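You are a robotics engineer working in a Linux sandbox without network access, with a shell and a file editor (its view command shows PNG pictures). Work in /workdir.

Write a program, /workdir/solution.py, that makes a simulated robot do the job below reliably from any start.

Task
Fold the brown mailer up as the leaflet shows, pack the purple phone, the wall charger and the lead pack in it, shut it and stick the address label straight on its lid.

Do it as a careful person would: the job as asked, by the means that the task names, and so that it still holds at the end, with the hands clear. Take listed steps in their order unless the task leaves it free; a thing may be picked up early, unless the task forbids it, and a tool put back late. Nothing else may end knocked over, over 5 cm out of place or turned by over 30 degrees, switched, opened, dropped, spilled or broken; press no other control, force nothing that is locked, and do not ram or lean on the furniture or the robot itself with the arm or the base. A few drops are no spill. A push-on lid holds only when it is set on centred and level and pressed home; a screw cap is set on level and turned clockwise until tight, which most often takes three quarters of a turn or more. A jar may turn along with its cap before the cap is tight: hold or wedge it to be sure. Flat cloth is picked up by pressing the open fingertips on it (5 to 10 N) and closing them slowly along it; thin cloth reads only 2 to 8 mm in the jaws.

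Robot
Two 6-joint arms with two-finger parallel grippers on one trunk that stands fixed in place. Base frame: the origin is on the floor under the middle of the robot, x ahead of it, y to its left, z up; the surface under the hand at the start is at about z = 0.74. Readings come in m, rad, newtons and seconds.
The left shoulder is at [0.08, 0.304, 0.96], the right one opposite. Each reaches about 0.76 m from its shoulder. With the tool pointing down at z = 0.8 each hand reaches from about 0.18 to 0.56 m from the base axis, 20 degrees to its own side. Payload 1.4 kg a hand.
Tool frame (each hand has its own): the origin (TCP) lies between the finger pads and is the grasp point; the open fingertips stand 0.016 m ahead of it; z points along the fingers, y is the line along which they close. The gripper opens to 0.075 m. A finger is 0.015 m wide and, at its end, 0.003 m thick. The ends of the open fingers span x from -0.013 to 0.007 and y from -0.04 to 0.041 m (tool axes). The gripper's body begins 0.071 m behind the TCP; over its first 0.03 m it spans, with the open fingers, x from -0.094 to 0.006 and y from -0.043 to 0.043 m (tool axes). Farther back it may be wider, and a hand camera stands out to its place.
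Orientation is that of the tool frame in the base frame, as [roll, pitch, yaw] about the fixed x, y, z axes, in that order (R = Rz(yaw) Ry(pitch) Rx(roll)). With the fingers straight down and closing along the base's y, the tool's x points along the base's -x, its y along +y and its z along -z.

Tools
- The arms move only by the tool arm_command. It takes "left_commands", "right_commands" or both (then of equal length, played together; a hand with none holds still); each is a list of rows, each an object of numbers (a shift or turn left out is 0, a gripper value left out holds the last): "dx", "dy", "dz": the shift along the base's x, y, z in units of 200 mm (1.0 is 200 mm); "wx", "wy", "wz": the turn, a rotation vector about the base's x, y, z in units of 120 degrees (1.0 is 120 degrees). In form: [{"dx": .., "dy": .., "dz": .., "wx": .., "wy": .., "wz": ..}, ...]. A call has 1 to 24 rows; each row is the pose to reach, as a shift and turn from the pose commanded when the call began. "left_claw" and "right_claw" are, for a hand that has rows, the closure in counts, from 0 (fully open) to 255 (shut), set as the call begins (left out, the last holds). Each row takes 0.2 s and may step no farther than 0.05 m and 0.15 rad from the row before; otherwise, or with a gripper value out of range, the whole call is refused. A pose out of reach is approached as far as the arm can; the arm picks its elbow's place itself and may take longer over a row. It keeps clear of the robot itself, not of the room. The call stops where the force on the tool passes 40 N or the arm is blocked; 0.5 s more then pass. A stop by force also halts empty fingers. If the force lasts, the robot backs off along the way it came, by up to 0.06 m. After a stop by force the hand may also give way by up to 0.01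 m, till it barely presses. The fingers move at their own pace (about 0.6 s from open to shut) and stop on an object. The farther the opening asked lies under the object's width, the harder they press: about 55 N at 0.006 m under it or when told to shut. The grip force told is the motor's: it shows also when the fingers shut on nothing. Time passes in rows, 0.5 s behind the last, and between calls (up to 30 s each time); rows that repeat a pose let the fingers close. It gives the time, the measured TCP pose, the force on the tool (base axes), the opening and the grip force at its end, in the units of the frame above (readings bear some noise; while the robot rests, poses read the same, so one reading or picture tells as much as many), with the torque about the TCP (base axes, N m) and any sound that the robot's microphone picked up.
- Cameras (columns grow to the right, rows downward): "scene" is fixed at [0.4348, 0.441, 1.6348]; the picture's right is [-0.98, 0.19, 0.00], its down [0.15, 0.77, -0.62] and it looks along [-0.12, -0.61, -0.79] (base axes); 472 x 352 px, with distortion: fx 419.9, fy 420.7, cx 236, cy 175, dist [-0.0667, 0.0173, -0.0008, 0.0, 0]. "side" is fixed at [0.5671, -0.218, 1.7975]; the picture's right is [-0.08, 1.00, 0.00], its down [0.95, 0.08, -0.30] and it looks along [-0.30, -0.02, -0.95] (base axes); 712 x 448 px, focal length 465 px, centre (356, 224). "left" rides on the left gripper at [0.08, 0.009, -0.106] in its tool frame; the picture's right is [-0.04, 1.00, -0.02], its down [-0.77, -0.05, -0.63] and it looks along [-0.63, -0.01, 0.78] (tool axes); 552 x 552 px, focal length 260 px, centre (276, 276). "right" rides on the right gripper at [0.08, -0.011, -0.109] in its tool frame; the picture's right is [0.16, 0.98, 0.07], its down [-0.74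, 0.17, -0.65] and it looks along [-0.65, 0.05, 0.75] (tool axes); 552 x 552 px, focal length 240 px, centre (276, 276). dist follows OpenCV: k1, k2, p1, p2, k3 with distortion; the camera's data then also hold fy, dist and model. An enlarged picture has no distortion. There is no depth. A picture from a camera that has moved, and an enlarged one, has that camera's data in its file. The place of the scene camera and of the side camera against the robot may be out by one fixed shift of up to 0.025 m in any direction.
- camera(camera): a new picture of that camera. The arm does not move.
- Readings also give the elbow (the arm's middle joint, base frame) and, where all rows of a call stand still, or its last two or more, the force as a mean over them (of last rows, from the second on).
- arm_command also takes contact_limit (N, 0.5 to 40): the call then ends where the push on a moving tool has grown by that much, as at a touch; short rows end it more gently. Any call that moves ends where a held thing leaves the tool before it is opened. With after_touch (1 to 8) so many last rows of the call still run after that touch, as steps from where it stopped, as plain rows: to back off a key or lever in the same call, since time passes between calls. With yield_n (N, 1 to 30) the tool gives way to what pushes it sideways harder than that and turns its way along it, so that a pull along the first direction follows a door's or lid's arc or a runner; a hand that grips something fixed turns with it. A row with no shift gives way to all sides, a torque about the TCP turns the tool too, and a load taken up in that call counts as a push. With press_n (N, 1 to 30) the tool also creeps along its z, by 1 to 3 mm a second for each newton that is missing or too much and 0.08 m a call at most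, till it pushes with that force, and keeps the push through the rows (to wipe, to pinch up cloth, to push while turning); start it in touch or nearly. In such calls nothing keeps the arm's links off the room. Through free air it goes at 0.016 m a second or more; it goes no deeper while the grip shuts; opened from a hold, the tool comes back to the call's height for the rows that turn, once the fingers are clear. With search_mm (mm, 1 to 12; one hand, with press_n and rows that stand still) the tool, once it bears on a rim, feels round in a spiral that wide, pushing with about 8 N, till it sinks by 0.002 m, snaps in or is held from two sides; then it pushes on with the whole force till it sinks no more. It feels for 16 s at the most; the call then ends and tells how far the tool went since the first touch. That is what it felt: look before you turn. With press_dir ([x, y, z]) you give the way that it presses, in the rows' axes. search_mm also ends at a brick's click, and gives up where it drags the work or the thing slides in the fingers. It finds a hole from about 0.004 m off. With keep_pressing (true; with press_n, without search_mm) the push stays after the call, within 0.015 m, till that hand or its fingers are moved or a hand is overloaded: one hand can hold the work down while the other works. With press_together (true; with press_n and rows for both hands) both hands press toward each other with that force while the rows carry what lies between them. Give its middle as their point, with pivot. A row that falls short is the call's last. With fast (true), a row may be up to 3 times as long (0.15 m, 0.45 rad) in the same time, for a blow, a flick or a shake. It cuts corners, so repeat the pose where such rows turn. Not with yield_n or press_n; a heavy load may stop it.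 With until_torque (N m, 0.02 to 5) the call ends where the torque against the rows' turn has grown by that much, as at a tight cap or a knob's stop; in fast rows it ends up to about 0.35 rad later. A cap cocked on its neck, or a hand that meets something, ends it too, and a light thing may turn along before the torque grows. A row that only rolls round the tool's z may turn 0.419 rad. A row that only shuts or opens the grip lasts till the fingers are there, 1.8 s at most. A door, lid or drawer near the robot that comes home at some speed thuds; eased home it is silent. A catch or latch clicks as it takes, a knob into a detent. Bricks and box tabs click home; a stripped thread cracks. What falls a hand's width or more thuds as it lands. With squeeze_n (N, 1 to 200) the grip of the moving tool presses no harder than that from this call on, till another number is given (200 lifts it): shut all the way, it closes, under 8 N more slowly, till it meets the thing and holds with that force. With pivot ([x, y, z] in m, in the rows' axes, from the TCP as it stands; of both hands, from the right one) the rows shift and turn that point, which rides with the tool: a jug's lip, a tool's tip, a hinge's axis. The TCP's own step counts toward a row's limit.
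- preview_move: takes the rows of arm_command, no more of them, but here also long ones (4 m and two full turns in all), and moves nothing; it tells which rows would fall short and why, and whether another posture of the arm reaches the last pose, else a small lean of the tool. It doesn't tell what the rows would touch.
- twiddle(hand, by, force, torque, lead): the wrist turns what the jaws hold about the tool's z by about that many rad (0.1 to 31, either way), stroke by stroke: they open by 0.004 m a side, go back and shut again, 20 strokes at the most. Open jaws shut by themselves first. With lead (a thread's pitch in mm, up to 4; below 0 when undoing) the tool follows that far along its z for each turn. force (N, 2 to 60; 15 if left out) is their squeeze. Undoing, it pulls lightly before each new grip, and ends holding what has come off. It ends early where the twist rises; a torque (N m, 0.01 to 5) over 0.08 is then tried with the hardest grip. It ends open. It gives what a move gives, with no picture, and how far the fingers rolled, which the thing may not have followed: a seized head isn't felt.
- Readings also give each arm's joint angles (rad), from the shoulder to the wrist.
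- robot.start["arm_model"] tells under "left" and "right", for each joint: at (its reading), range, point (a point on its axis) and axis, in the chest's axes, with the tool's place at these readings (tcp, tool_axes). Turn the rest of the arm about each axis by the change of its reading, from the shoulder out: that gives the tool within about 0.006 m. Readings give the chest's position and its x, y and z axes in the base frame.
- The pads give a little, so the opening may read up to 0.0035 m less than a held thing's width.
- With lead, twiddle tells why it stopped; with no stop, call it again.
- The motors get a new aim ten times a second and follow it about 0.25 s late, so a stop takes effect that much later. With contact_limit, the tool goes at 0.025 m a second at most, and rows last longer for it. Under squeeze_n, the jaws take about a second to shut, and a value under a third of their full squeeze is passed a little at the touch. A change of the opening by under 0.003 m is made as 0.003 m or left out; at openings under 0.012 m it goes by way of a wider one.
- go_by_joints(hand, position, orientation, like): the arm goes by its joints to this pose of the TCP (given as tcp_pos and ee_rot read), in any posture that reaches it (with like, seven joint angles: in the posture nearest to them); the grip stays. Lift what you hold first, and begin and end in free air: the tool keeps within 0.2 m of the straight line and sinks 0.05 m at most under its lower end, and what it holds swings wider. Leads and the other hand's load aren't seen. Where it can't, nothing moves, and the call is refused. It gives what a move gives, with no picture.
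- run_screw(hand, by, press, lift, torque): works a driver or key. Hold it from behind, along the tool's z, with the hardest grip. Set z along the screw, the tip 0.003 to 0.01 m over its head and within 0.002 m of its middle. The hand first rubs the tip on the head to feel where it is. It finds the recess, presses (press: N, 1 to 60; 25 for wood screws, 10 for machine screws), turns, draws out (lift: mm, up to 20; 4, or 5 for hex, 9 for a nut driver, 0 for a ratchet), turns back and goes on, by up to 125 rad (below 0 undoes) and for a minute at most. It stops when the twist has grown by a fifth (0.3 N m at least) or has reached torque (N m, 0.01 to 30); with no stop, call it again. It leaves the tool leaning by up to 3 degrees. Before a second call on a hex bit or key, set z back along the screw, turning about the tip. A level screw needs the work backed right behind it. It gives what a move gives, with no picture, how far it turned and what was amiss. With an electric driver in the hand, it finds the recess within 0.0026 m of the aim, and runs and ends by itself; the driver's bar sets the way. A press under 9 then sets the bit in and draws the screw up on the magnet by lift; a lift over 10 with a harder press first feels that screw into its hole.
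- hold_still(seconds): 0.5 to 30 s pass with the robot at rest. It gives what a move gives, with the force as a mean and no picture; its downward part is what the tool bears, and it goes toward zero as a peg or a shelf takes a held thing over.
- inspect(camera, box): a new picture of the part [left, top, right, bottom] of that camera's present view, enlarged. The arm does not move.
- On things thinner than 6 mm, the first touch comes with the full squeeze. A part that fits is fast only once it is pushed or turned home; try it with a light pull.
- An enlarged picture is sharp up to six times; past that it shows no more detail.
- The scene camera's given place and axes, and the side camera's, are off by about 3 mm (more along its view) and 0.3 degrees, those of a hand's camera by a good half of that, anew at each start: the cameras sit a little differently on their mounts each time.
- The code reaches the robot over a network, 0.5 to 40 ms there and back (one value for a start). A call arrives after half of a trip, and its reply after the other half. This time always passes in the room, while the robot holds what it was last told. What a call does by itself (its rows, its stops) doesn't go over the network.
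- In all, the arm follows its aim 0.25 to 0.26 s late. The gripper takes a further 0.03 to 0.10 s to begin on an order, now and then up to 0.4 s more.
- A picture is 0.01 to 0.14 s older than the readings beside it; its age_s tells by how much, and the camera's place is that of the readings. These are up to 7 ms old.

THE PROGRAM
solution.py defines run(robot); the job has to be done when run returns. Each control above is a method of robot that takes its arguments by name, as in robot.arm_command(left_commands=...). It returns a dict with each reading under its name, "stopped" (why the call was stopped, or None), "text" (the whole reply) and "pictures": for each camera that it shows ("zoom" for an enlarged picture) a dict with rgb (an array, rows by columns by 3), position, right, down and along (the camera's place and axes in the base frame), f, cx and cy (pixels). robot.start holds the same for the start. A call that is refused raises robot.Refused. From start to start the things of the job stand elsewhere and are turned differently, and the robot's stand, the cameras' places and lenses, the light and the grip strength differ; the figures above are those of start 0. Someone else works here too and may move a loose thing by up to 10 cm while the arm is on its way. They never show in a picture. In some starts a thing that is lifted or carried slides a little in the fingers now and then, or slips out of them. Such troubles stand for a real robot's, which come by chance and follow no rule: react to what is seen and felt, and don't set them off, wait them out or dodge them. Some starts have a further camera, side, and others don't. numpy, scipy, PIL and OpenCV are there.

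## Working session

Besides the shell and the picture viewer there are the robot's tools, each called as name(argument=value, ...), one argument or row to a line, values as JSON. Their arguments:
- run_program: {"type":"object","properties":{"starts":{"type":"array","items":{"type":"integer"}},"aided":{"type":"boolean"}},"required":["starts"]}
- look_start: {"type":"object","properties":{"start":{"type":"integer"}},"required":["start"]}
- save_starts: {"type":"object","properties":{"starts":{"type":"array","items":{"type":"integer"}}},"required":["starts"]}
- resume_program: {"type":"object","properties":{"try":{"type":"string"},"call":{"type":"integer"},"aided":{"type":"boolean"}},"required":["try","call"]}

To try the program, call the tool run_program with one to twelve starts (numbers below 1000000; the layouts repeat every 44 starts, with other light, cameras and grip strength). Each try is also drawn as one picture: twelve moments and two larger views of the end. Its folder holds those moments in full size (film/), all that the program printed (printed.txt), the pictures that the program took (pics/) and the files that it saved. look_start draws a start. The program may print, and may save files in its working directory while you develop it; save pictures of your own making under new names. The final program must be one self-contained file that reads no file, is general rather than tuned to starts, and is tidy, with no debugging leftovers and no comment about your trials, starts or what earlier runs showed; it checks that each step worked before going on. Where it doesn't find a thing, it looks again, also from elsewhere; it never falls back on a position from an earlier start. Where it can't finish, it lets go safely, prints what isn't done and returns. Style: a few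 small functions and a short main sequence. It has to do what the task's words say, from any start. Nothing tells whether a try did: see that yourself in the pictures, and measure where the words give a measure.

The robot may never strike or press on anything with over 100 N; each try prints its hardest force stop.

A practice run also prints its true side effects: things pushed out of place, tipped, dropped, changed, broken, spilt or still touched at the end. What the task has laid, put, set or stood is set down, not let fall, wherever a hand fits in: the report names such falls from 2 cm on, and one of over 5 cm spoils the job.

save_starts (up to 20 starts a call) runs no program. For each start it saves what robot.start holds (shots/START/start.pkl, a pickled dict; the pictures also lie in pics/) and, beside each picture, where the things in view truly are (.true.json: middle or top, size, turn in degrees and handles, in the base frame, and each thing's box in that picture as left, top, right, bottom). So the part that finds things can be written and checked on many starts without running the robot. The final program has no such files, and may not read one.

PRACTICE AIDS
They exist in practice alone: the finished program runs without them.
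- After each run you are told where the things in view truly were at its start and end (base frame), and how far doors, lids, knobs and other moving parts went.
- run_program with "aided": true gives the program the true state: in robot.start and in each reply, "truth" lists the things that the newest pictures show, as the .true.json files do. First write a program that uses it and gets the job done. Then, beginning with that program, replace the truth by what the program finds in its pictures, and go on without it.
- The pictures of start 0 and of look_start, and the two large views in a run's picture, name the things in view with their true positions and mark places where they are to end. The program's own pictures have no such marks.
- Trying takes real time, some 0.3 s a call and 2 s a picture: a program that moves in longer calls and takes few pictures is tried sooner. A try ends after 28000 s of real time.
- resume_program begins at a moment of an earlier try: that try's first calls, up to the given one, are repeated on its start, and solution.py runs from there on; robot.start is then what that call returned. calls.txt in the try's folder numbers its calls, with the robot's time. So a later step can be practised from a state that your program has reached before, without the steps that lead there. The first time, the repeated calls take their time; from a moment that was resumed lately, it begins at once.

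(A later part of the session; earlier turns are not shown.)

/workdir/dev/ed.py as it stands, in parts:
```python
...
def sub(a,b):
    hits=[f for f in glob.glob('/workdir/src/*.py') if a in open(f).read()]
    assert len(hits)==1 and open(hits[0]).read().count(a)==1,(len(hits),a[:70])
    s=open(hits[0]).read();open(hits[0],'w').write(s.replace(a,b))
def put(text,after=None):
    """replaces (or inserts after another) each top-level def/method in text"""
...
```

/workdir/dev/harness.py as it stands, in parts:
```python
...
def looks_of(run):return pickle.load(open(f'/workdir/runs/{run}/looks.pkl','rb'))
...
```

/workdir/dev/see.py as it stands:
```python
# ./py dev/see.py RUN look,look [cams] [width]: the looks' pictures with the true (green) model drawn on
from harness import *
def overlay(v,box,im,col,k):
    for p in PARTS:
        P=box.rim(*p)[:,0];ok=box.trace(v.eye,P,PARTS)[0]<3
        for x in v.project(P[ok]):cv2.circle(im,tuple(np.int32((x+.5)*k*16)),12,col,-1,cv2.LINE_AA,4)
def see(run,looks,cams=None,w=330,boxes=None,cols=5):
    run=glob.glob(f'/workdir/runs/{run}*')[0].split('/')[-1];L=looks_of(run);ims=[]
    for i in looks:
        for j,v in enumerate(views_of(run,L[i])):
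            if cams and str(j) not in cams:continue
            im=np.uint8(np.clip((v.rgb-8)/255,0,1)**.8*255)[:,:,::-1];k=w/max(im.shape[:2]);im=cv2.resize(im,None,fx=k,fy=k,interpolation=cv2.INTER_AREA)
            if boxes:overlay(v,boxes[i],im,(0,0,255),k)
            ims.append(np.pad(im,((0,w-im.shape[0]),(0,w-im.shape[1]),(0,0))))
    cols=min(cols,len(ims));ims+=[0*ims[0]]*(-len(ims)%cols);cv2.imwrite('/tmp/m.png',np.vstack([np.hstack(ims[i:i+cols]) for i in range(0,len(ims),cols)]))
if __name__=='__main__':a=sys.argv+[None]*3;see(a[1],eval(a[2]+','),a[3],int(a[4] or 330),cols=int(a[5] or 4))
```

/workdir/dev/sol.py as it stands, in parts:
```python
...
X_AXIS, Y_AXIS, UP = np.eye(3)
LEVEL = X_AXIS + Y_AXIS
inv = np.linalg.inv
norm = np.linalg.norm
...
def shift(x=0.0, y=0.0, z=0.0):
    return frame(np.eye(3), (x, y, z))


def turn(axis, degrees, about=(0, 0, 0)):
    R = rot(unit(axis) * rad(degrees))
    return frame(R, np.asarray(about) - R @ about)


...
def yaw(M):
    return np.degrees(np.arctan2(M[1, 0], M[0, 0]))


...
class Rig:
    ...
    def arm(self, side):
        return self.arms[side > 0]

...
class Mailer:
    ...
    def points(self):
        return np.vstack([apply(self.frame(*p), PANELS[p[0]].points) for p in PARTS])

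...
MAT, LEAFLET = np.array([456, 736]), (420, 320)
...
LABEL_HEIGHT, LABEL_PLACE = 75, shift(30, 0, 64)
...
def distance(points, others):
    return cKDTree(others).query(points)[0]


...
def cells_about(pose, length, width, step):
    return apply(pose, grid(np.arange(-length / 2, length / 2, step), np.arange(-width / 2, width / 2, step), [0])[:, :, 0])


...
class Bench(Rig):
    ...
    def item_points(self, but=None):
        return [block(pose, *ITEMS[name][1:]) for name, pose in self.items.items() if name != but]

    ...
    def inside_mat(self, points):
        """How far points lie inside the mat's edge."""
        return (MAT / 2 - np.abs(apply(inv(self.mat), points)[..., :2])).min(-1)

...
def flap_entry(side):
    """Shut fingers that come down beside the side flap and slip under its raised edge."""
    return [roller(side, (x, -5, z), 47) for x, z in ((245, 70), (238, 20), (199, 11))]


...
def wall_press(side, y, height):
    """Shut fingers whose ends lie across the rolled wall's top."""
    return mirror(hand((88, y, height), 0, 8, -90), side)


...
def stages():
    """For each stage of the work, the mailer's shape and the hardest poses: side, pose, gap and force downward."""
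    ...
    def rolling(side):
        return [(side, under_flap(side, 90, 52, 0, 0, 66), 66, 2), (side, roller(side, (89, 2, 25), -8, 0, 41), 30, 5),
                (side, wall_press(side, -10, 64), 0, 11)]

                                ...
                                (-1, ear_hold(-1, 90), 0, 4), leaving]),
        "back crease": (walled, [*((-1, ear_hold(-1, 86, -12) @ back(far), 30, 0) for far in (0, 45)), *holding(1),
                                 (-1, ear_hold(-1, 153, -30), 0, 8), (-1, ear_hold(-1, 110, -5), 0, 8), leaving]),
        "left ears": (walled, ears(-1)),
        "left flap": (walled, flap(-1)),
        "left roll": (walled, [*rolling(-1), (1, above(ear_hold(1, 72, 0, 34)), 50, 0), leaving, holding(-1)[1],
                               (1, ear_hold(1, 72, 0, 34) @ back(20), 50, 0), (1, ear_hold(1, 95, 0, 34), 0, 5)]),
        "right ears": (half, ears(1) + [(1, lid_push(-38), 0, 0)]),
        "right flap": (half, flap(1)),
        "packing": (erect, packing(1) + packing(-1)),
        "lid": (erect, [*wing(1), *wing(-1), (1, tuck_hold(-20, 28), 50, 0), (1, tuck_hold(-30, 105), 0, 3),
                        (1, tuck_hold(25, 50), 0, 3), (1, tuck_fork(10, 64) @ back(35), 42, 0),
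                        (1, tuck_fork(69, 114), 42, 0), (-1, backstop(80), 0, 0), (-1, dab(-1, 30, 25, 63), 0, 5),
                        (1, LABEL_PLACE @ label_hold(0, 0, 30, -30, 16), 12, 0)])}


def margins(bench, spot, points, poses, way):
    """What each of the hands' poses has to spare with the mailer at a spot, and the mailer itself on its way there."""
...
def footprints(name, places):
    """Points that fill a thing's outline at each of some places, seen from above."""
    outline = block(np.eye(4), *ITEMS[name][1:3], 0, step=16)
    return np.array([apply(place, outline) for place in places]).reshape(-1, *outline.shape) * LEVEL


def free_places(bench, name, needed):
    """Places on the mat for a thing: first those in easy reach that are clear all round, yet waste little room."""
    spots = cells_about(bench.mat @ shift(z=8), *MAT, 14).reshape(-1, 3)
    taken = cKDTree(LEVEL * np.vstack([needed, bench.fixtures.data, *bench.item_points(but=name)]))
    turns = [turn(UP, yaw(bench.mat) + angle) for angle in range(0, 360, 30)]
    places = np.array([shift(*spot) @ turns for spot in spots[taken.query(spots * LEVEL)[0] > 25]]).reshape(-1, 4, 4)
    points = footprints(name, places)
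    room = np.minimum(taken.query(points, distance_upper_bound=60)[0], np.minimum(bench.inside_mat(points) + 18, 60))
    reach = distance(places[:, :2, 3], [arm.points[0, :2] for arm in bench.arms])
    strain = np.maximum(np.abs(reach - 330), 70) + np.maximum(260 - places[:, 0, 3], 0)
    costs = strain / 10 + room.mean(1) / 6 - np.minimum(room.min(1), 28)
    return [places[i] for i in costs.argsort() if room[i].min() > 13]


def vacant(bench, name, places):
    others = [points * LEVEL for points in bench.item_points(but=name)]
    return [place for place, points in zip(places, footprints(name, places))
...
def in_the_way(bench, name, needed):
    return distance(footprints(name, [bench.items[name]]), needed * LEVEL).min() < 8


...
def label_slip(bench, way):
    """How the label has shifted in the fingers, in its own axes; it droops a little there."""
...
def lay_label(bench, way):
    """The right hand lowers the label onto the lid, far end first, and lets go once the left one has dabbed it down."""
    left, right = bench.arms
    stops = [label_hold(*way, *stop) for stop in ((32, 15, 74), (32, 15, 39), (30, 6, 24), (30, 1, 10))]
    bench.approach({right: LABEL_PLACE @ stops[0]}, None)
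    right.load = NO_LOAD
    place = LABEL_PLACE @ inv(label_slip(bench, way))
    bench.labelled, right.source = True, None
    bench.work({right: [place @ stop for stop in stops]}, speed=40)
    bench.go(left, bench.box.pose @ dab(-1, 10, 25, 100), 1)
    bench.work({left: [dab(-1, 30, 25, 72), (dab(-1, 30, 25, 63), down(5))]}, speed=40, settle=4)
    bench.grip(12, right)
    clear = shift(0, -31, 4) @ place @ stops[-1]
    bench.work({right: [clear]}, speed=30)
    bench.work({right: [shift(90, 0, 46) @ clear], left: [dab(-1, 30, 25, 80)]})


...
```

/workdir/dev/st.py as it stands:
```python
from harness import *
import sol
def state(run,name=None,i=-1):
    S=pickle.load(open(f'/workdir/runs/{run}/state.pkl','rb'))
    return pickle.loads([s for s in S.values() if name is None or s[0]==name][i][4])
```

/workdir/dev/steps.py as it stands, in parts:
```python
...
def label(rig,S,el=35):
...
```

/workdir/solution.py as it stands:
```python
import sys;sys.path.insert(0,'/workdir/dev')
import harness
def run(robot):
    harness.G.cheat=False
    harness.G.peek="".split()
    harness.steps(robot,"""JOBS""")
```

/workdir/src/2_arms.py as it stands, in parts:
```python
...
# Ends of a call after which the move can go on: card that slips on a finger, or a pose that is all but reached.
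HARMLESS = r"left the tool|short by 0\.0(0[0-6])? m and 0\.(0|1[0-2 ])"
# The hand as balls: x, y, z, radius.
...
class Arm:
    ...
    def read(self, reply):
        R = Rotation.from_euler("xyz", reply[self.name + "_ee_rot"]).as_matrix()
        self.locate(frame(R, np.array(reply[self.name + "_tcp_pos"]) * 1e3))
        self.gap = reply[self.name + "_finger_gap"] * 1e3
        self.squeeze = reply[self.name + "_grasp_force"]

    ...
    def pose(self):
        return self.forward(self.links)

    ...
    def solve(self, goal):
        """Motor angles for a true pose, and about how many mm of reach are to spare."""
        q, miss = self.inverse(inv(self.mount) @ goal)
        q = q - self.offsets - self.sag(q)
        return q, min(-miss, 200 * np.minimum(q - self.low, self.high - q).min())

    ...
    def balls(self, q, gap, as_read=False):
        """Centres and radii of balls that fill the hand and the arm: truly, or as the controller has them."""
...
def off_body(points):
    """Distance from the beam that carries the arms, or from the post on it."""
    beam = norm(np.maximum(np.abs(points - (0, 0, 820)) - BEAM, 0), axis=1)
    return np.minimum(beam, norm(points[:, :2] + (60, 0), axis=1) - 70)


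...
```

View /workdir/runs/127_start514/film.png

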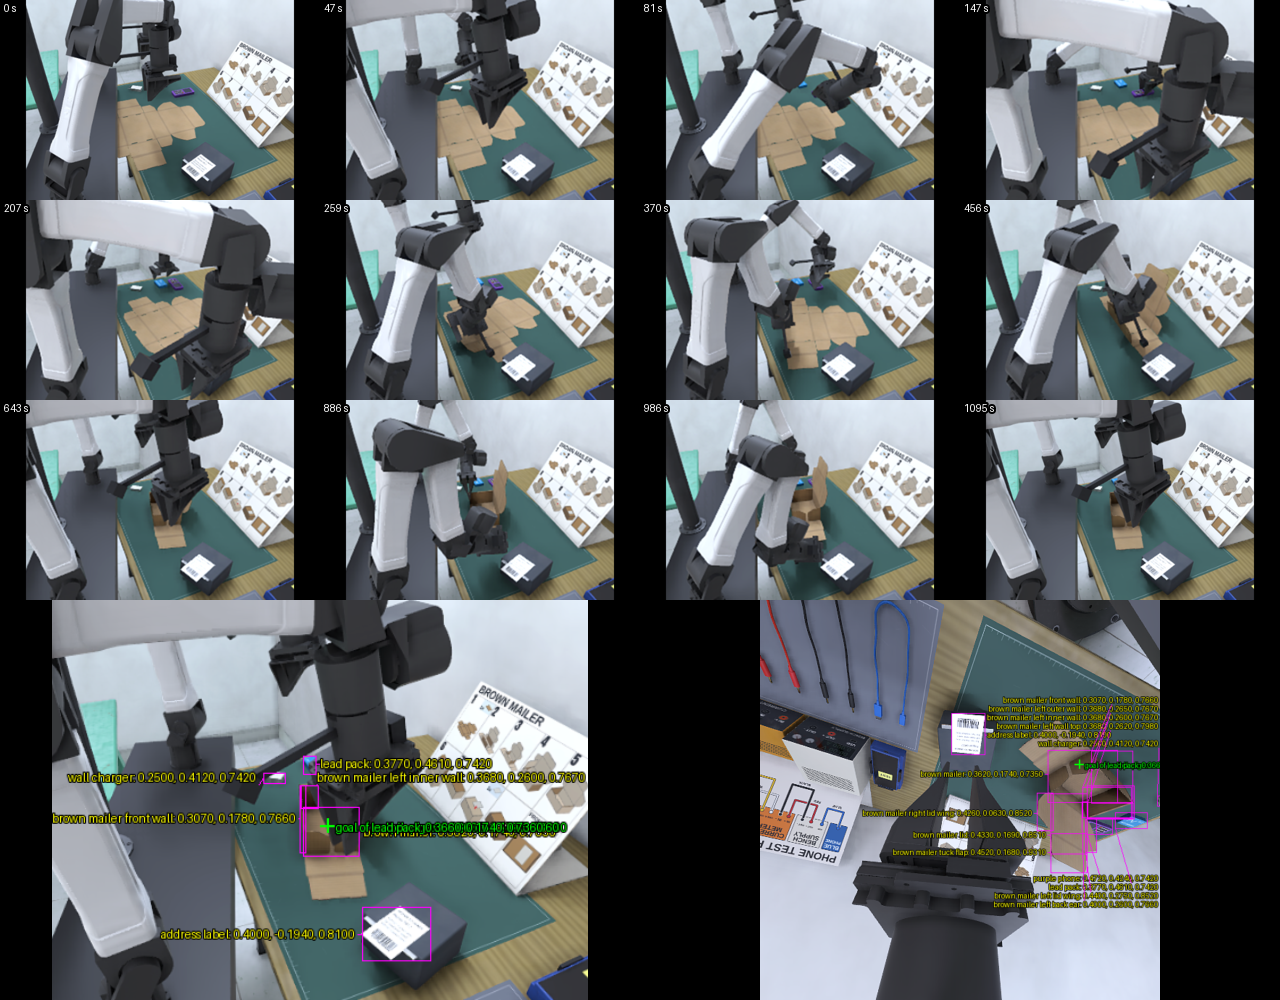

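```bash
cd /workdir && cat > /tmp/a.py <<'E'
from st import *
b=state('127_start514','trouble',0);a=b.right
S=b.spots['right flap'];print(S[:2,3],yaw(S),b.box.pose[:2,3])
def rep(P,gap=0):
    q,sp=a.solve(P);c,r=a.balls(q,gap);cr=a.balls(q,gap,True)[0]
    fx=b.fixtures.query(c)[0]-r;bd=off_body(cr)-r;sh=norm(cr[:-9]-a.points[1],axis=1)-r[:-9]
    return f"q{np.round(np.degrees(q))} spare{sp:.0f} fix{fx.min():.0f}#{fx.argmin()} body{bd.min():.0f}#{bd.argmin()} sh{sh.min():.0f}#{sh.argmin()} n{len(r)}"
print(np.degrees(a.low),np.degrees(a.high))
for P in flap_entry(1):print(rep(b.box.pose@P))
print('actual',rep(a.pose))
st=stages()['right flap']
R=[]
for x,y,an in product(range(280,460,20),range(100,340,20),range(-140,-40,10)):
    S=shift(x,y,b.table)@turn(UP,an);m=list(margins(b,S,*st,[S]));R.append((min(m),x,y,an,np.round(np.minimum(m,99)).astype(int).tolist()))
for r in sorted(R)[::-1][:10]:print(r)
E
./py /tmp/a.py; grep -E "TROUBLE|reach|lift_side_[0-9]+ LOOK|NEAR" runs/127_start514/log.txt | cut -c1-150 | tail -22
```

```text
[360. 160.] -94.999999999905 [360.2 161.5]
[-148.  -88.    2.  -88.    2. -118.] [173. 118. 175.  88. 178. 118.]
q[ 27.  16. 165. -60.  76.  55.] spare36 fix40#23 body21#37 sh167#34 n48
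q[ 29.  37. 163. -79.  77.  56.] spare30 fix0#19 body20#37 sh181#38 n48
q[ 37.  40. 157. -77.  84.  61.] spare39 fix4#20 body23#37 sh205#38 n48
actual q[ 27.  15. 165. -60.  76.  55.] spare36 fix41#23 body22#37 sh167#34 n48
(np.float64(-4.732056405437657), 380, 160, -100, [-4, -4, 3, 24, 28, 25, 20, -5, 99, 99])
(np.float64(-4.888386054248178), 340, 200, -90, [3, -5, 2, 14, 0, -3, 9, -4, 99, 99])
(np.float64(-5.730453258163379), 380, 140, -100, [-3, -5, -6, 24, 28, 25, 36, 15, 99, 99])
(np.float64(-6.67281666579936), 320, 220, -80, [35, -1, 26, 26, -4, -7, 3, 16, 99, 99])
(np.float64(-6.983511331815562), 400, 160, -100, [17, -7, -6, 43, 49, 45, 9, -3, 99, 99])
(np.float64(-7.438166995990798), 340, 220, -80, [31, -7, 25, 44, 16, 13, -6, 27, 99, 99])
(np.float64(-8.61955939715642), 340, 160, -90, [4, -9, -6, 14, 0, -3, 44, 48, 99, 99])
(np.float64(-9.197651798760177), 360, 180, -90, [23, -9, 1, 32, 20, 17, 17, 26, 99, 99])
(np.float64(-9.354119048549776), 340, 220, -70, [20, -9, 22, 80, 37, 34, -5, 13, 99, 99])
(np.float64(-9.846739539725501), 440, 140, -50, [-6, -3, -10, 39, 77, 88, -8, 31, 99, 99])
NEAR 622 raise_sid/lift_side_6 -6
  ! reach: row 1 (row 1: the arm would meet the robot's body; short by 0.005 m and 0.017 rad)
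  ! reach: row 3 (row 3: the arm would meet the robot's body; short by 0.006 m and 0.017 rad)
NEAR 626 raise_sid/lift_side_8 6
#633 raise_sid/lift_side_14 LOOK83 [357 165 -94 t2] : e1 -2 -1  q0.80 ~
TROUBLE in fold_right_side 629 Trouble: the right side wall did not come up
  ! reach: row 24 (row 24: the arm would meet the robot's body; short by 0.004 m and 0.017 rad)
NEAR 696 raise_sid/lift_side_6 -5
  ! reach: row 1 (row 1: the arm would meet the robot's body; short by 0.009 m and 0.017 rad)
NEAR 699 raise_sid/lift_side_8 7
TROUBLE in fold_right_side 699 Trouble: right hand out of reach, approached as far as the arm can: row 1 (row 1: the arm would meet the robot's body; 
NEAR 700 achieve/let_go5 2
NEAR 701 achieve/let_go5 -6
  ! reach: row 3 (row 3: the arm would meet the robot's body; short by 0.008 m and 0.0 rad)
NEAR 703 achieve/let_go5 2
While letting go: right hand out of reach, approached as far as the arm can: row 3 (row 3: the arm would meet the robot's body; short by 0.008 m and 0
NEAR 764 raise_sid/lift_side_6 -8
  ! reach: row 3 (row 3: the arm would meet the robot's body; short by 0.009 m and 0.017 rad)
NEAR 767 raise_sid/lift_side_8 6
TROUBLE in fold_right_side 767 Trouble: right hand out of reach, approached as far as the arm can: row 3 (row 3: the arm would meet the robot's body; 
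  ! reach: row 1 (row 1: the arm would meet the robot's body; short by 0.005 m and 0.017 rad)
  ! reach: row 2 (row 2: the arm would meet the robot's body; short by 0.005 m and 0.017 rad)
```

```bash
cd /workdir && cat > /tmp/a.py <<'E'
from st import *
b=state('127_start514','trouble',0);a=b.right
print(b.label[:2,3],yaw(b.label), 'mat',b.mat[:2,3],yaw(b.mat))
st=stages()['right flap']
R=[]
for x,y,an in product(range(300,400,10),range(180,300,10),range(-100,-55,5)):
    S=shift(x,y,b.table)@turn(UP,an);m=list(margins(b,S,*st,[S]));m[6]+=25;R.append((round(min(m)),x,y,an,np.round(np.minimum(m,99)).astype(int).tolist()))
for r in sorted(R)[::-1][:10]:print(r)
E
./py /tmp/a.py; for d in runs/12[047]_*; do echo -n "$(grep -c 'click_in[0-9]* |r' $d/log.txt)/$(grep -c 'click_in[0-9]* .*|r g' $d/log.txt) "; done
```

```text
[ 392.  -208.5] -61.00000000030014 mat [400. 135.] 11.999999999987999
(7, 330, 240, -70, [34, 8, 41, 70, 27, 24, 7, 8, 99, 99])
(6, 380, 210, -60, [18, 6, 23, 99, 73, 77, 6, 6, 99, 99])
(3, 370, 220, -65, [11, 3, 13, 99, 71, 72, 5, 18, 99, 99])
(3, 360, 220, -65, [10, 3, 15, 99, 69, 65, 10, 9, 99, 99])
(3, 340, 240, -70, [31, 9, 40, 80, 37, 34, 3, 17, 99, 99])
(3, 330, 240, -75, [37, 3, 40, 52, 16, 13, 7, 19, 99, 99])
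(3, 330, 230, -80, [37, 3, 36, 35, 6, 3, 15, 8, 99, 99])
(3, 320, 240, -75, [40, 8, 45, 42, 6, 3, 11, 10, 99, 99])
(2, 390, 210, -65, [18, 2, 12, 99, 69, 71, 2, 35, 99, 99])
(2, 360, 230, -70, [20, 5, 26, 99, 58, 54, 2, 33, 99, 99])
0/0 0/0 0/0 13/16 2/3 1/3 0/0 2/3 0/0 0/0 0/0 2/4 0/0 0/0 0/3 0/0 0/0 0/0 0/0 0/0 0/0 0/0 0/0 0/0 2/3 0/0 2/3 0/0 0/0 0/0 2/4 0/0 
```

```bash
cd /workdir && ./py - <<'E'
from ed import *
sub(r'''0\.0(0[0-6])? m''', r'''0\.0(0\d)? m''')
sub('''(side, wall_press(side, -10, 64), 0, 11)]''','''(side, shift(x=22 * side) @ wall_press(side, -10, 64), 0, 11)]''')
put('''def free_places(bench, name, needed):
    """Places on the mat for a thing: first those in easy reach that are clear all round, yet waste little room."""
    spots = cells_about(bench.mat @ shift(z=8), *MAT, 14).reshape(-1, 3)
    taken = cKDTree(LEVEL * np.vstack([needed, bench.fixtures.data, *bench.item_points(but=name)]))
    turns = [turn(UP, yaw(bench.mat) + angle) for angle in range(0, 360, 30)]
    places = np.array([shift(*spot) @ turns for spot in spots[taken.query(spots * LEVEL)[0] > 25]]).reshape(-1, 4, 4)
    points = footprints(name, places)
    room = np.minimum(taken.query(points, distance_upper_bound=60)[0], np.minimum(bench.inside_mat(points) + 18, 60))
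    reach = distance(places[:, :2, 3], [arm.points[0, :2] for arm in bench.arms])
    strain = np.maximum(np.abs(reach - 330), 70) + np.maximum(260 - places[:, 0, 3], 0) * 3
    costs = strain / 10 + room.mean(1) / 6 - np.minimum(room.min(1), 28)
    if name != "phone" and "phone" in bench.items and in_the_way(bench, "phone", needed):
        for reserved in footprints("phone", free_places(bench, "phone", needed)[:1]):
            costs += 50 * (distance(points, reserved).min(1) < 20)
    return [places[i] for i in costs.argsort() if room[i].min() > 13]
''')
E
./build; cat dev/dry2.py | cut -c1-240; ./show distance
```

```text
# kinematic dry run of the built program: ./py dev/dry2.py "steps" starts...
from lay2 import *
import sol,harness,traceback,time,io,contextlib,os
from harness import where
os.chdir('/tmp');seen={};N=[0,0]
def raised(b):P=b.box.points();return P[P[:,2]>b.table+10]
def warn(kind,val):
    k=kind+' '+where().split('/')[-1]
    seen[k]=min(val,seen.get(k,999))
def play(self,paths,settle=1,gap=None,**o):
    for a in paths:
        if gap is not None:a.gap=48 if o.get("squeeze_n") in (9,18) else max(gap,1)
    n=max(map(len,paths.values()));N[0]+=1;N[1]+=.2*(n+settle)+.5
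    for i in sorted({*range(0,n,2),n-1}):
        for a,p in paths.items():
            a.command(*p[min(i,len(p)-1)]);a.q=a.wanted
        (c,r),(d,s)=[a.balls(a.q,a.gap) for a in self.arms];D=norm(c[:,None]-d,axis=2)-r[:,None]-s
        if D.min()<8:warn('HANDS',D.min())
        if min(D[-10:].min(),D[:,-10:].min())<20:warn('ARMS',min(D[-10:].min(),D[:,-10:].min()))
        for a in paths:
            c,r=a.balls(a.aim,a.gap);m=(off_body(c)-r).min()
            if m<16:warn('BEAM'+a.name[0],m)
            c,r=a.balls(a.q,a.gap);m=(self.fixtures.query(c)[0]-r).min()
            if m<2 and 'take_label' not in where():warn('FIX'+a.name[0],m)
            if self.mat is None:
                m=(distance(c,block(FEET[self.st%44]@turn(Y_AXIS,15)@shift(z=160),0,420,320,step=25))-r).min()
                if m<35:warn('LEAF'+a.name[0],m)
            m=(c[:,2]-r-self.table)[20:38].min()
            if m<4:warn('TABLE'+a.name[0],m)
            if self.items and not any(w in where() for w in('carry','rake')):
                m=(distance(c,np.vstack(self.item_points()))-r).min()
                if m<2:warn('ITEM'+a.name[0],m)
            if self.box and any(w in where() for w in('carry','rake','take_label')) and len(raised(self)):
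                m=(distance(c,raised(self))-r).min()
                if m<3:warn('BOX'+a.name[0],m)
    for a in paths:a.aim=a.q
    self.clicks+='click_in' in where()
Rig.play=play;Mailer.track=lambda s,v,t,g:setattr(s,'angles',g[0]) or 1;Cameras.views=lambda *a:[];harness.keep=lambda *a,**k:0
def shuffled(items,st):
    if st<44:return dict(items)
    r=np.random.default_rng(st);return {n:shift(*r.normal(0,5,2))@P@turn(UP,r.normal(0,10)) for n,P in items.items()}
def dry(st,text):
    l=layout(st%44);where_is=shuffled(l['items'],st);seen.clear();N[:]=0,0;ev=[]
    class Rb:start=util.start(st%44)
    b=Bench(Rb());b.st=st;b.needed=np.zeros((0,3));sol.find_mat=lambda *a:(1,l['mat']);sol.find_leaflet=lambda *a:np.vstack([block(FEET[st%44]@turn(Y_AXIS,15)@shift(z=160),0,420,320),block(FEET[st%44]@shift(55),110,450,0)]);sol.find_feeder=
    for a in b.arms:a.mount=shift(*a.points[0])@nudge(np.r_[0,0,0,0,-.012,0])@shift(*-a.points[0])
    sol.sight_blank=lambda C,n,B:inv(l['box'])@C.pose(n);sol.calibrate=lambda C,s,B:(B,np.zeros(len(s)))
    def spot(b,v,n,*a):b.items[n]=where_is[n]=b.items.get(n,where_is[n]);return True
    sol.spot_item=spot;sol.spot_label=lambda b,a,*x,**k:(2,a);sol.from_above=lambda *a:np.ones(1);Cameras.look=lambda *a:0
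    def note(n):
        f=ORIG.setdefault(n,getattr(sol,n))
        def g(*a):
            r=f(*a);where_is.update(b.items);ev.append(n[0] if n!='carry' else a[2].name[0].upper());return r
        g.__code__=g.__code__.replace(co_firstlineno=f.__code__.co_firstlineno);setattr(sol,n,g)
    for n in('rake','carry','slide_along'):note(n)
    for k,v in PATCH.items():setattr(sol,k,v)
    t=time.time();err=''
    try:
        for s in text.split(';'):
            name,*args=s.strip().split(' ',1);eval(f"{name}(b,{''.join(args)})",vars(sol),dict(b=b))
    except Trouble as e:
        f=[x for x in traceback.extract_tb(e.__traceback__) if x.lineno>harness.STEP0][-1];err=f'!{str(e)[:42]} @{f.name}{f.lineno-getattr(sol,f.name,fp).__code__.co_firstlineno}'
    except Exception:err=traceback.format_exc().replace('^','').replace('~','')[-250:]
    b.err=err;print(st,''.join(ev),'; '.join(f'{k} {v:.0f}' for k,v in sorted(seen.items(),key=lambda i:i[1])[:4]),err,flush=True);return b
def quick(b):
    f=f'/tmp/spots{b.st%44}.pkl';b.box=Mailer(layout(b.st%44)['box']);b.table=b.box.pose[2,3];map_room(b);find_items(b)
    if not os.path.exists(f) or os.path.getmtime(f)<os.path.getmtime('/workdir/src/8_planning.py'):plan_spots(b);pickle.dump(b.spots,open(f,'wb'))
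    b.spots=pickle.load(open(f,'rb'))
sol.quick=quick;_fp=sol.free_places
def fp(b,n,needed):b.needed=needed;return _fp(b,n,needed)
sol.free_places=fp
FEET=pickle.load(open("/workdir/dev/feet.pkl","rb"));ORIG={};PATCH={}
PREP='calibrate_on_blank;map_room;find_items;plan_spots'
ALL=PREP+';raise_front_wall;raise_back_wall;fold_left_side;fold_right_side;pack;fold_wings;fold_tuck;tuck_in;press_lid;stick_label'
if __name__=='__main__':
    text=sys.argv[1].replace('PREP',PREP).replace('ALL',ALL)
    from multiprocessing import Pool
    def one(st):b=dry(st,text);return b.err and draw(st%44,b.box,b.items,b.needed)
    with Pool(2) as p:sheet([i for i in p.map(one,[int(a) for a in sys.argv[2:]] or range(44),1) if len(i)] or [canvas()])
def distance(points, others):
    return cKDTree(others).query(points)[0]
```

```bash
cd /workdir && ./py - <<'E'
from ed import *
sub('''places[:, 0, 3], 0) * 3''','''places[:, 0, 3], 0)''')
E
./build; time ./py dev/dry2.py "quick;raise_front_wall;raise_back_wall;fold_left_side;fold_right_side;pack;fold_wings;fold_tuck;tuck_in;press_lid;stick_label" 2>&1 | sort -n | cut -c1-170
```

```text
Still running in the background as job /tmp/bash_jobs.1000/bb036c70aee3 (pid 26186).
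```

```bash
cd /workdir && ./do "JOBS 4" x take_label && cat solution.py
```

```text
import sys;sys.path.insert(0,'/workdir/dev')
import harness
def run(robot):
    harness.G.cheat=True
    harness.G.peek="take_label".split()
    harness.steps(robot,"""JOBS 4""")
```

resume_program(
  try="127_start497",
  call=686,
  aided=true,
)

```text
start 497: the program ran to its end; ended at 1049 s after 62 calls; force stops 0; side effects: none; picture: runs/128_start497/film.png
truly, at the start (base frame, m): brown mailer middle [0.354, 0.026, 0.737], turned -102.0 degrees; purple phone middle [0.264, 0.221, 0.744], turned -90.0 degrees; brown mailer inside top [0.358, 0.025, 0.738], turned -102.0 degrees; wall charger middle [0.579, 0.225, 0.744], turned -28.0 degrees; lead pack middle [0.51, 0.142, 0.746], turned 92.0 degrees; address label middle [0.239, -0.412, 0.812], turned -72.0 degrees; brown mailer left inner wall middle [0.392, 0.21, 0.737], turned to 0.0 degrees (shut 90.0, open 0.0); brown mailer left wall top middle [0.385, 0.178, 0.737], turned to 0.0 degrees (shut 90.0, open 0.0); brown mailer left outer wall middle [0.379, 0.145, 0.737], turned to 0.0 degrees (shut 90.0, open 0.0); brown mailer left front ear middle [0.293, 0.154, 0.737], turned to -0.0 degrees (shut 90.0, open 0.0); brown mailer left back ear middle [0.46, 0.119, 0.737], turned to -0.0 degrees (shut 90.0, open 0.0); brown mailer right front ear middle [0.247, -0.068, 0.737], turned to -0.0 degrees (shut 90.0, open 0.0); brown mailer right outer wall middle [0.329, -0.094, 0.737], turned to -0.0 degrees (shut 90.0, open 0.0); brown mailer right wall top middle [0.322, -0.126, 0.737], turned to -0.0 degrees (shut 90.0, open 0.0); brown mailer right inner wall middle [0.315, -0.158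, 0.737], turned to -0.0 degrees (shut 90.0, open 0.0); brown mailer front wall middle [0.269, 0.043, 0.737], turned to 0.0 degrees (shut 90.0, open 0.0)
truly, at the end (base frame, m): brown mailer middle [0.402, 0.002, 0.737], turned -86.0 degrees; purple phone middle [0.388, -0.004, 0.746], turned 4.0 degrees; brown mailer inside top [0.406, 0.002, 0.738], turned -86.0 degrees; wall charger middle [0.391, -0.001, 0.777], turned -86.0 degrees; lead pack middle [0.389, -0.001, 0.761], turned 93.0 degrees; address label middle [0.404, -0.028, 0.799], turned -82.0 degrees; label feeder middle [0.277, -0.4, 0.774], turned -72.0 degrees; blue phone plug middle [0.296, -0.543, 0.741], turned -99.0 degrees; blue lead middle [0.185, -0.553, 0.739]; blue usb plug middle [0.287, -0.599, 0.741], turned -99.0 degrees; black banana plug middle [0.279, -0.656, 0.742], turned -99.0 degrees; brown mailer left wall top middle [0.395, 0.09, 0.8], turned to 87.6 degrees (shut 90.0, open 0.0); brown mailer right wall top middle [0.408, -0.087, 0.8], turned to 88.5 degrees (shut 90.0, open 0.0); black lead middle [0.165, -0.666, 0.739]; brown mailer left front ear middle [0.363, 0.088, 0.767], turned to 89.5 degrees (shut 90.0, open 0.0); brown mailer right front ear middle [0.377, -0.089, 0.767], turned to 89.5 degrees (shut 90.0, open 0.0)
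truly, parts that move: brown mailer left inner wall turns from 90 (shut) to 0 (open) degrees: 0 at the start, 0 to 97.9 on the way, 91.9 at the end; brown mailer left wall top turns from 90 (shut) to 0 (open) degrees: 0 at the start, 0 to 103.7 on the way, 87.6 at the end; brown mailer left outer wall turns from 90 (shut) to 0 (open) degrees: 0 at the start, -1.2 to 90.4 on the way, 89.6 at the end; brown mailer left front ear turns from 90 (shut) to 0 (open) degrees: -0 at the start, -24.9 to 152.1 on the way, 89.5 at the end; brown mailer left back ear turns from 90 (shut) to 0 (open) degrees: -0 at the start, -26.7 to 146.8 on the way, 89.5 at the end; brown mailer right front ear turns from 90 (shut) to 0 (open) degrees: -0 at the start, -24.9 to 154.2 on the way, 89.5 at the end; brown mailer right outer wall turns from 90 (shut) to 0 (open) degrees: -0 at the start, -0 to 90.4 on the way, 89.6 at the end; brown mailer right wall top turns from 90 (shut) to 0 (open) degrees: -0 at the start, -0 to 104.1 on the way, 88.5 at the end
```

```bash
cd /workdir && cat /tmp/bash_jobs.1000/bb036c70aee3/stdout | sed -E 's/ +/ /g' | cut -c1-130; grep -E 'LABEL|END|take_label' runs/128_start497/log.txt | cut -c1-170
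```

```text
0 RLRsRRRR 
1 sLLL 
2 RRrLsssRRRR 
3 RRLsRRRR 
4 LsLRLL 
5 LsLLL 
6 LLsRRLR 
7 LLrrRsRRLR 
8 LsLLLL 
9 LLsrLRLL 
10 sLLLL ITEMl raise_back13 2 
11 LsRLL ITEMl steer5 -1; ITEMl raise_back9 0 
12 RRLssLRRRR BEAMr carry15 14 
13 LLsRLRRL 
14 RLRsRRR 
15 LLsLLLR 
16 LsLLLLL 
17 LLsRRLL 
18 LsRLRLLL HANDS lay_label11 8 
19 LsLLLL 
20 LLsrLLLR ITEMl steer5 1 
21 LLRsRRRRR 
22 sLLLLL ITEMl lift_back_11 -1; ITEMl steer5 -0; ITEMl raise_back13 1; ITEMl raise_back10 2 
23 RLrLsRRRRR 
24 LLsRLRLR 
25 LssLRRRLRR 
26 LsLRRRRRL 
27 RLRsRRRR 
28 LLRsRRRRR 
29 LLsrRLRR 
30 LsLLLLL FIXr fold_ear7 -3 
31 RLLssRRRRR 
32 LLsrLLLL 
33 sLLLLLL 
34 LLLLL 
35 RsLRLL 
36 LLsLLL 
37 LLsLLLL 
38 RLsRLL 
39 LsLLL 
40 LrLsRRrrLR 
41 LsLLLLL 
42 LLLsRLL 
43 LLsLLRL 
#694 LABEL0 0.89 e1 -3 -1
#696 stick_lab/take_label21 |r g28/0 f0 1 0 p423 -218 76
#698 stick_lab/take_label22 |r g17/0 f0 0 1 p420 -215 83
#700 stick_lab/take_label24 |r g13/0 f0 0 0 p418 -215 84
#702 stick_lab/take_label24 |r g6/0 f0 0 0 p420 -214 85
#704 stick_lab/take_label24 |r g0/53 f-1 0 -2 p417 -210 90
#706 stick_lab/take_label26 |r g0/52 f-1 0 -1 p434 -224 164
#716 LABEL2 0.73 e0 1 0
#748 LABEL5 0.80 e0 0 -0
END t1047 phone 5 -14 9 90 | pack 2 -13 24 179 | charg 2 -11 40 -0 | label 30 -0 62 4 | 89 91 91 89 90 90 90 90 91 92 90 90 88 88 91 92
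```

```bash
cd /workdir && cat > /tmp/a.py <<'E'
from st import *
for run in ['128_start497']+[d.split('/')[-1] for d in sorted(glob.glob('/workdir/runs/127*'))]:
    L=looks_of(run)
    for i,l in enumerate(L):
        if l['kind']=='label' and 'label_slip' in l['where'] or 'label_sli' in l['where']:
            t=l['truth']['address label'];P=l['pose']
            print(run,i,t['tilt'],t['yaw'],np.round(np.array(t['centre'])*1e3+l['W']-P[:3,3]),'assumed tilt',round(np.degrees(np.arccos(P[2,2]))),round(yaw(P),1),re.findall(r'label [-\d ]+\|',open(f'/workdir/runs/{run}/log.txt').read())[-1:]);break
E
./py /tmp/a.py;  ./py dev/see.py 128_start497 2,5 123 400 3
```

```text
128_start497 2 37 -72.0 [ 1. -0. -1.] assumed tilt 36 -71.9 ['label 30 -0 62 4 |']
127_start484 91 37 -81.0 [-2.  1.  0.] assumed tilt 36 -82.3 ['label 26 -3 61 2 |']
127_start494 78 38 -83.0 [ 1. -2. -2.] assumed tilt 37 -82.1 ['label 29 1 61 1 |']
127_start497 78 1 -70.0 [-174. -344.  -45.] assumed tilt 36 -93.1 ['label 393 -161 75 16 |']
127_start509 84 38 -91.0 [ 0. -0. -1.] assumed tilt 37 -91.2 ['label 30 -0 61 1 |']
127_start513 76 39 -90.0 [ 1.  0. -2.] assumed tilt 37 -89.6 ['label 28 0 61 -0 |']
127_start521 92 38 -84.0 [-0. -0.  0.] assumed tilt 37 -83.9 ['label 31 -1 61 0 |']
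127_start525 82 38 -90.0 [0. 0. 0.] assumed tilt 37 -90.0 ['label 28 -2 62 -0 |']
127_start526 78 38 -86.0 [ 1. -0. -3.] assumed tilt 37 -85.0 ['label 28 -1 61 -1 |']
```

View /tmp/m.png

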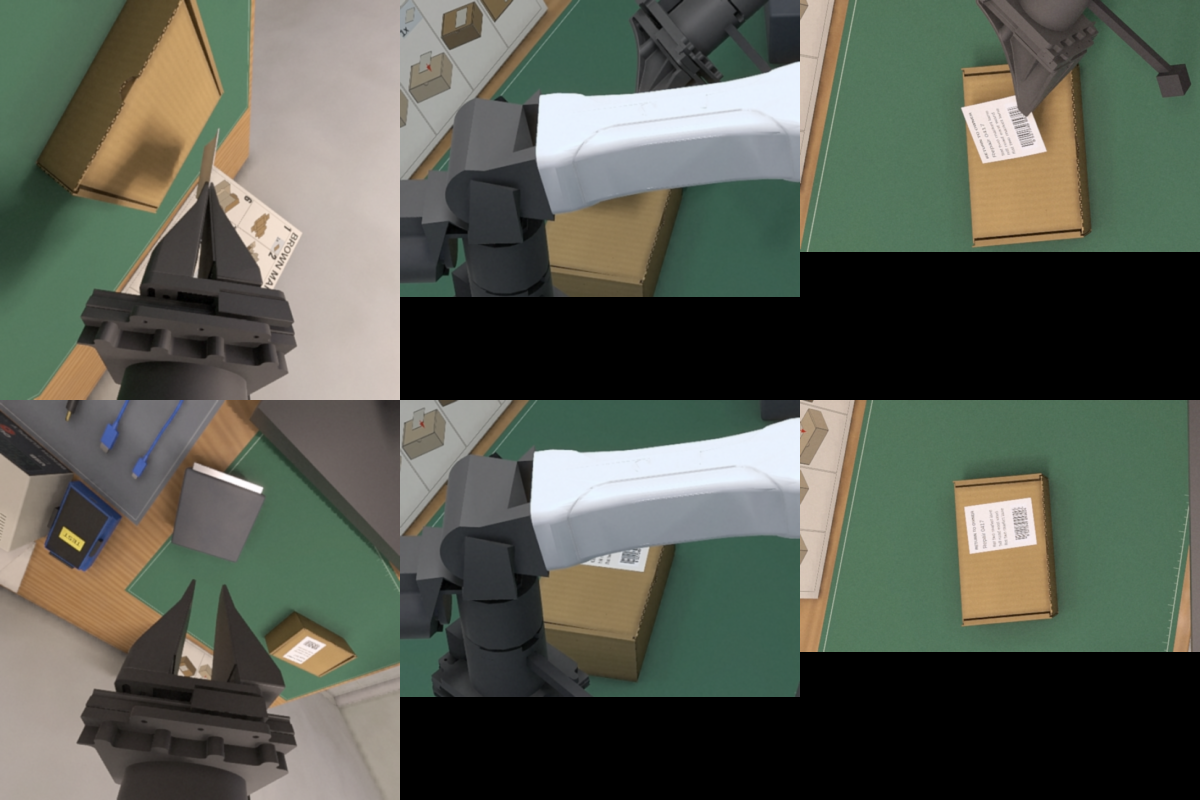

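```bash
cd /workdir && ./py - <<'E'
from ed import *
sub('''    place = LABEL_PLACE @ inv(label_slip(bench, way))''','''    twist = turn(UP, way[0] / 18)  # a label held by its corner turns as it is flattened
    place = LABEL_PLACE @ inv(label_slip(bench, way) @ twist)''')
E
sed -i "s/r'start2\\\\d\\\\d\$'/r'start2\\\\d\\\\d\\\\d?\$'/" dev/harness.py; grep -n "pop('side'" dev/harness.py; ./do JOBS; cp -r src old/src_129
```

```text
108:        if re.search(r'start2\d\d\d?$',os.getcwd()):now['pictures'].pop('side',0)
```

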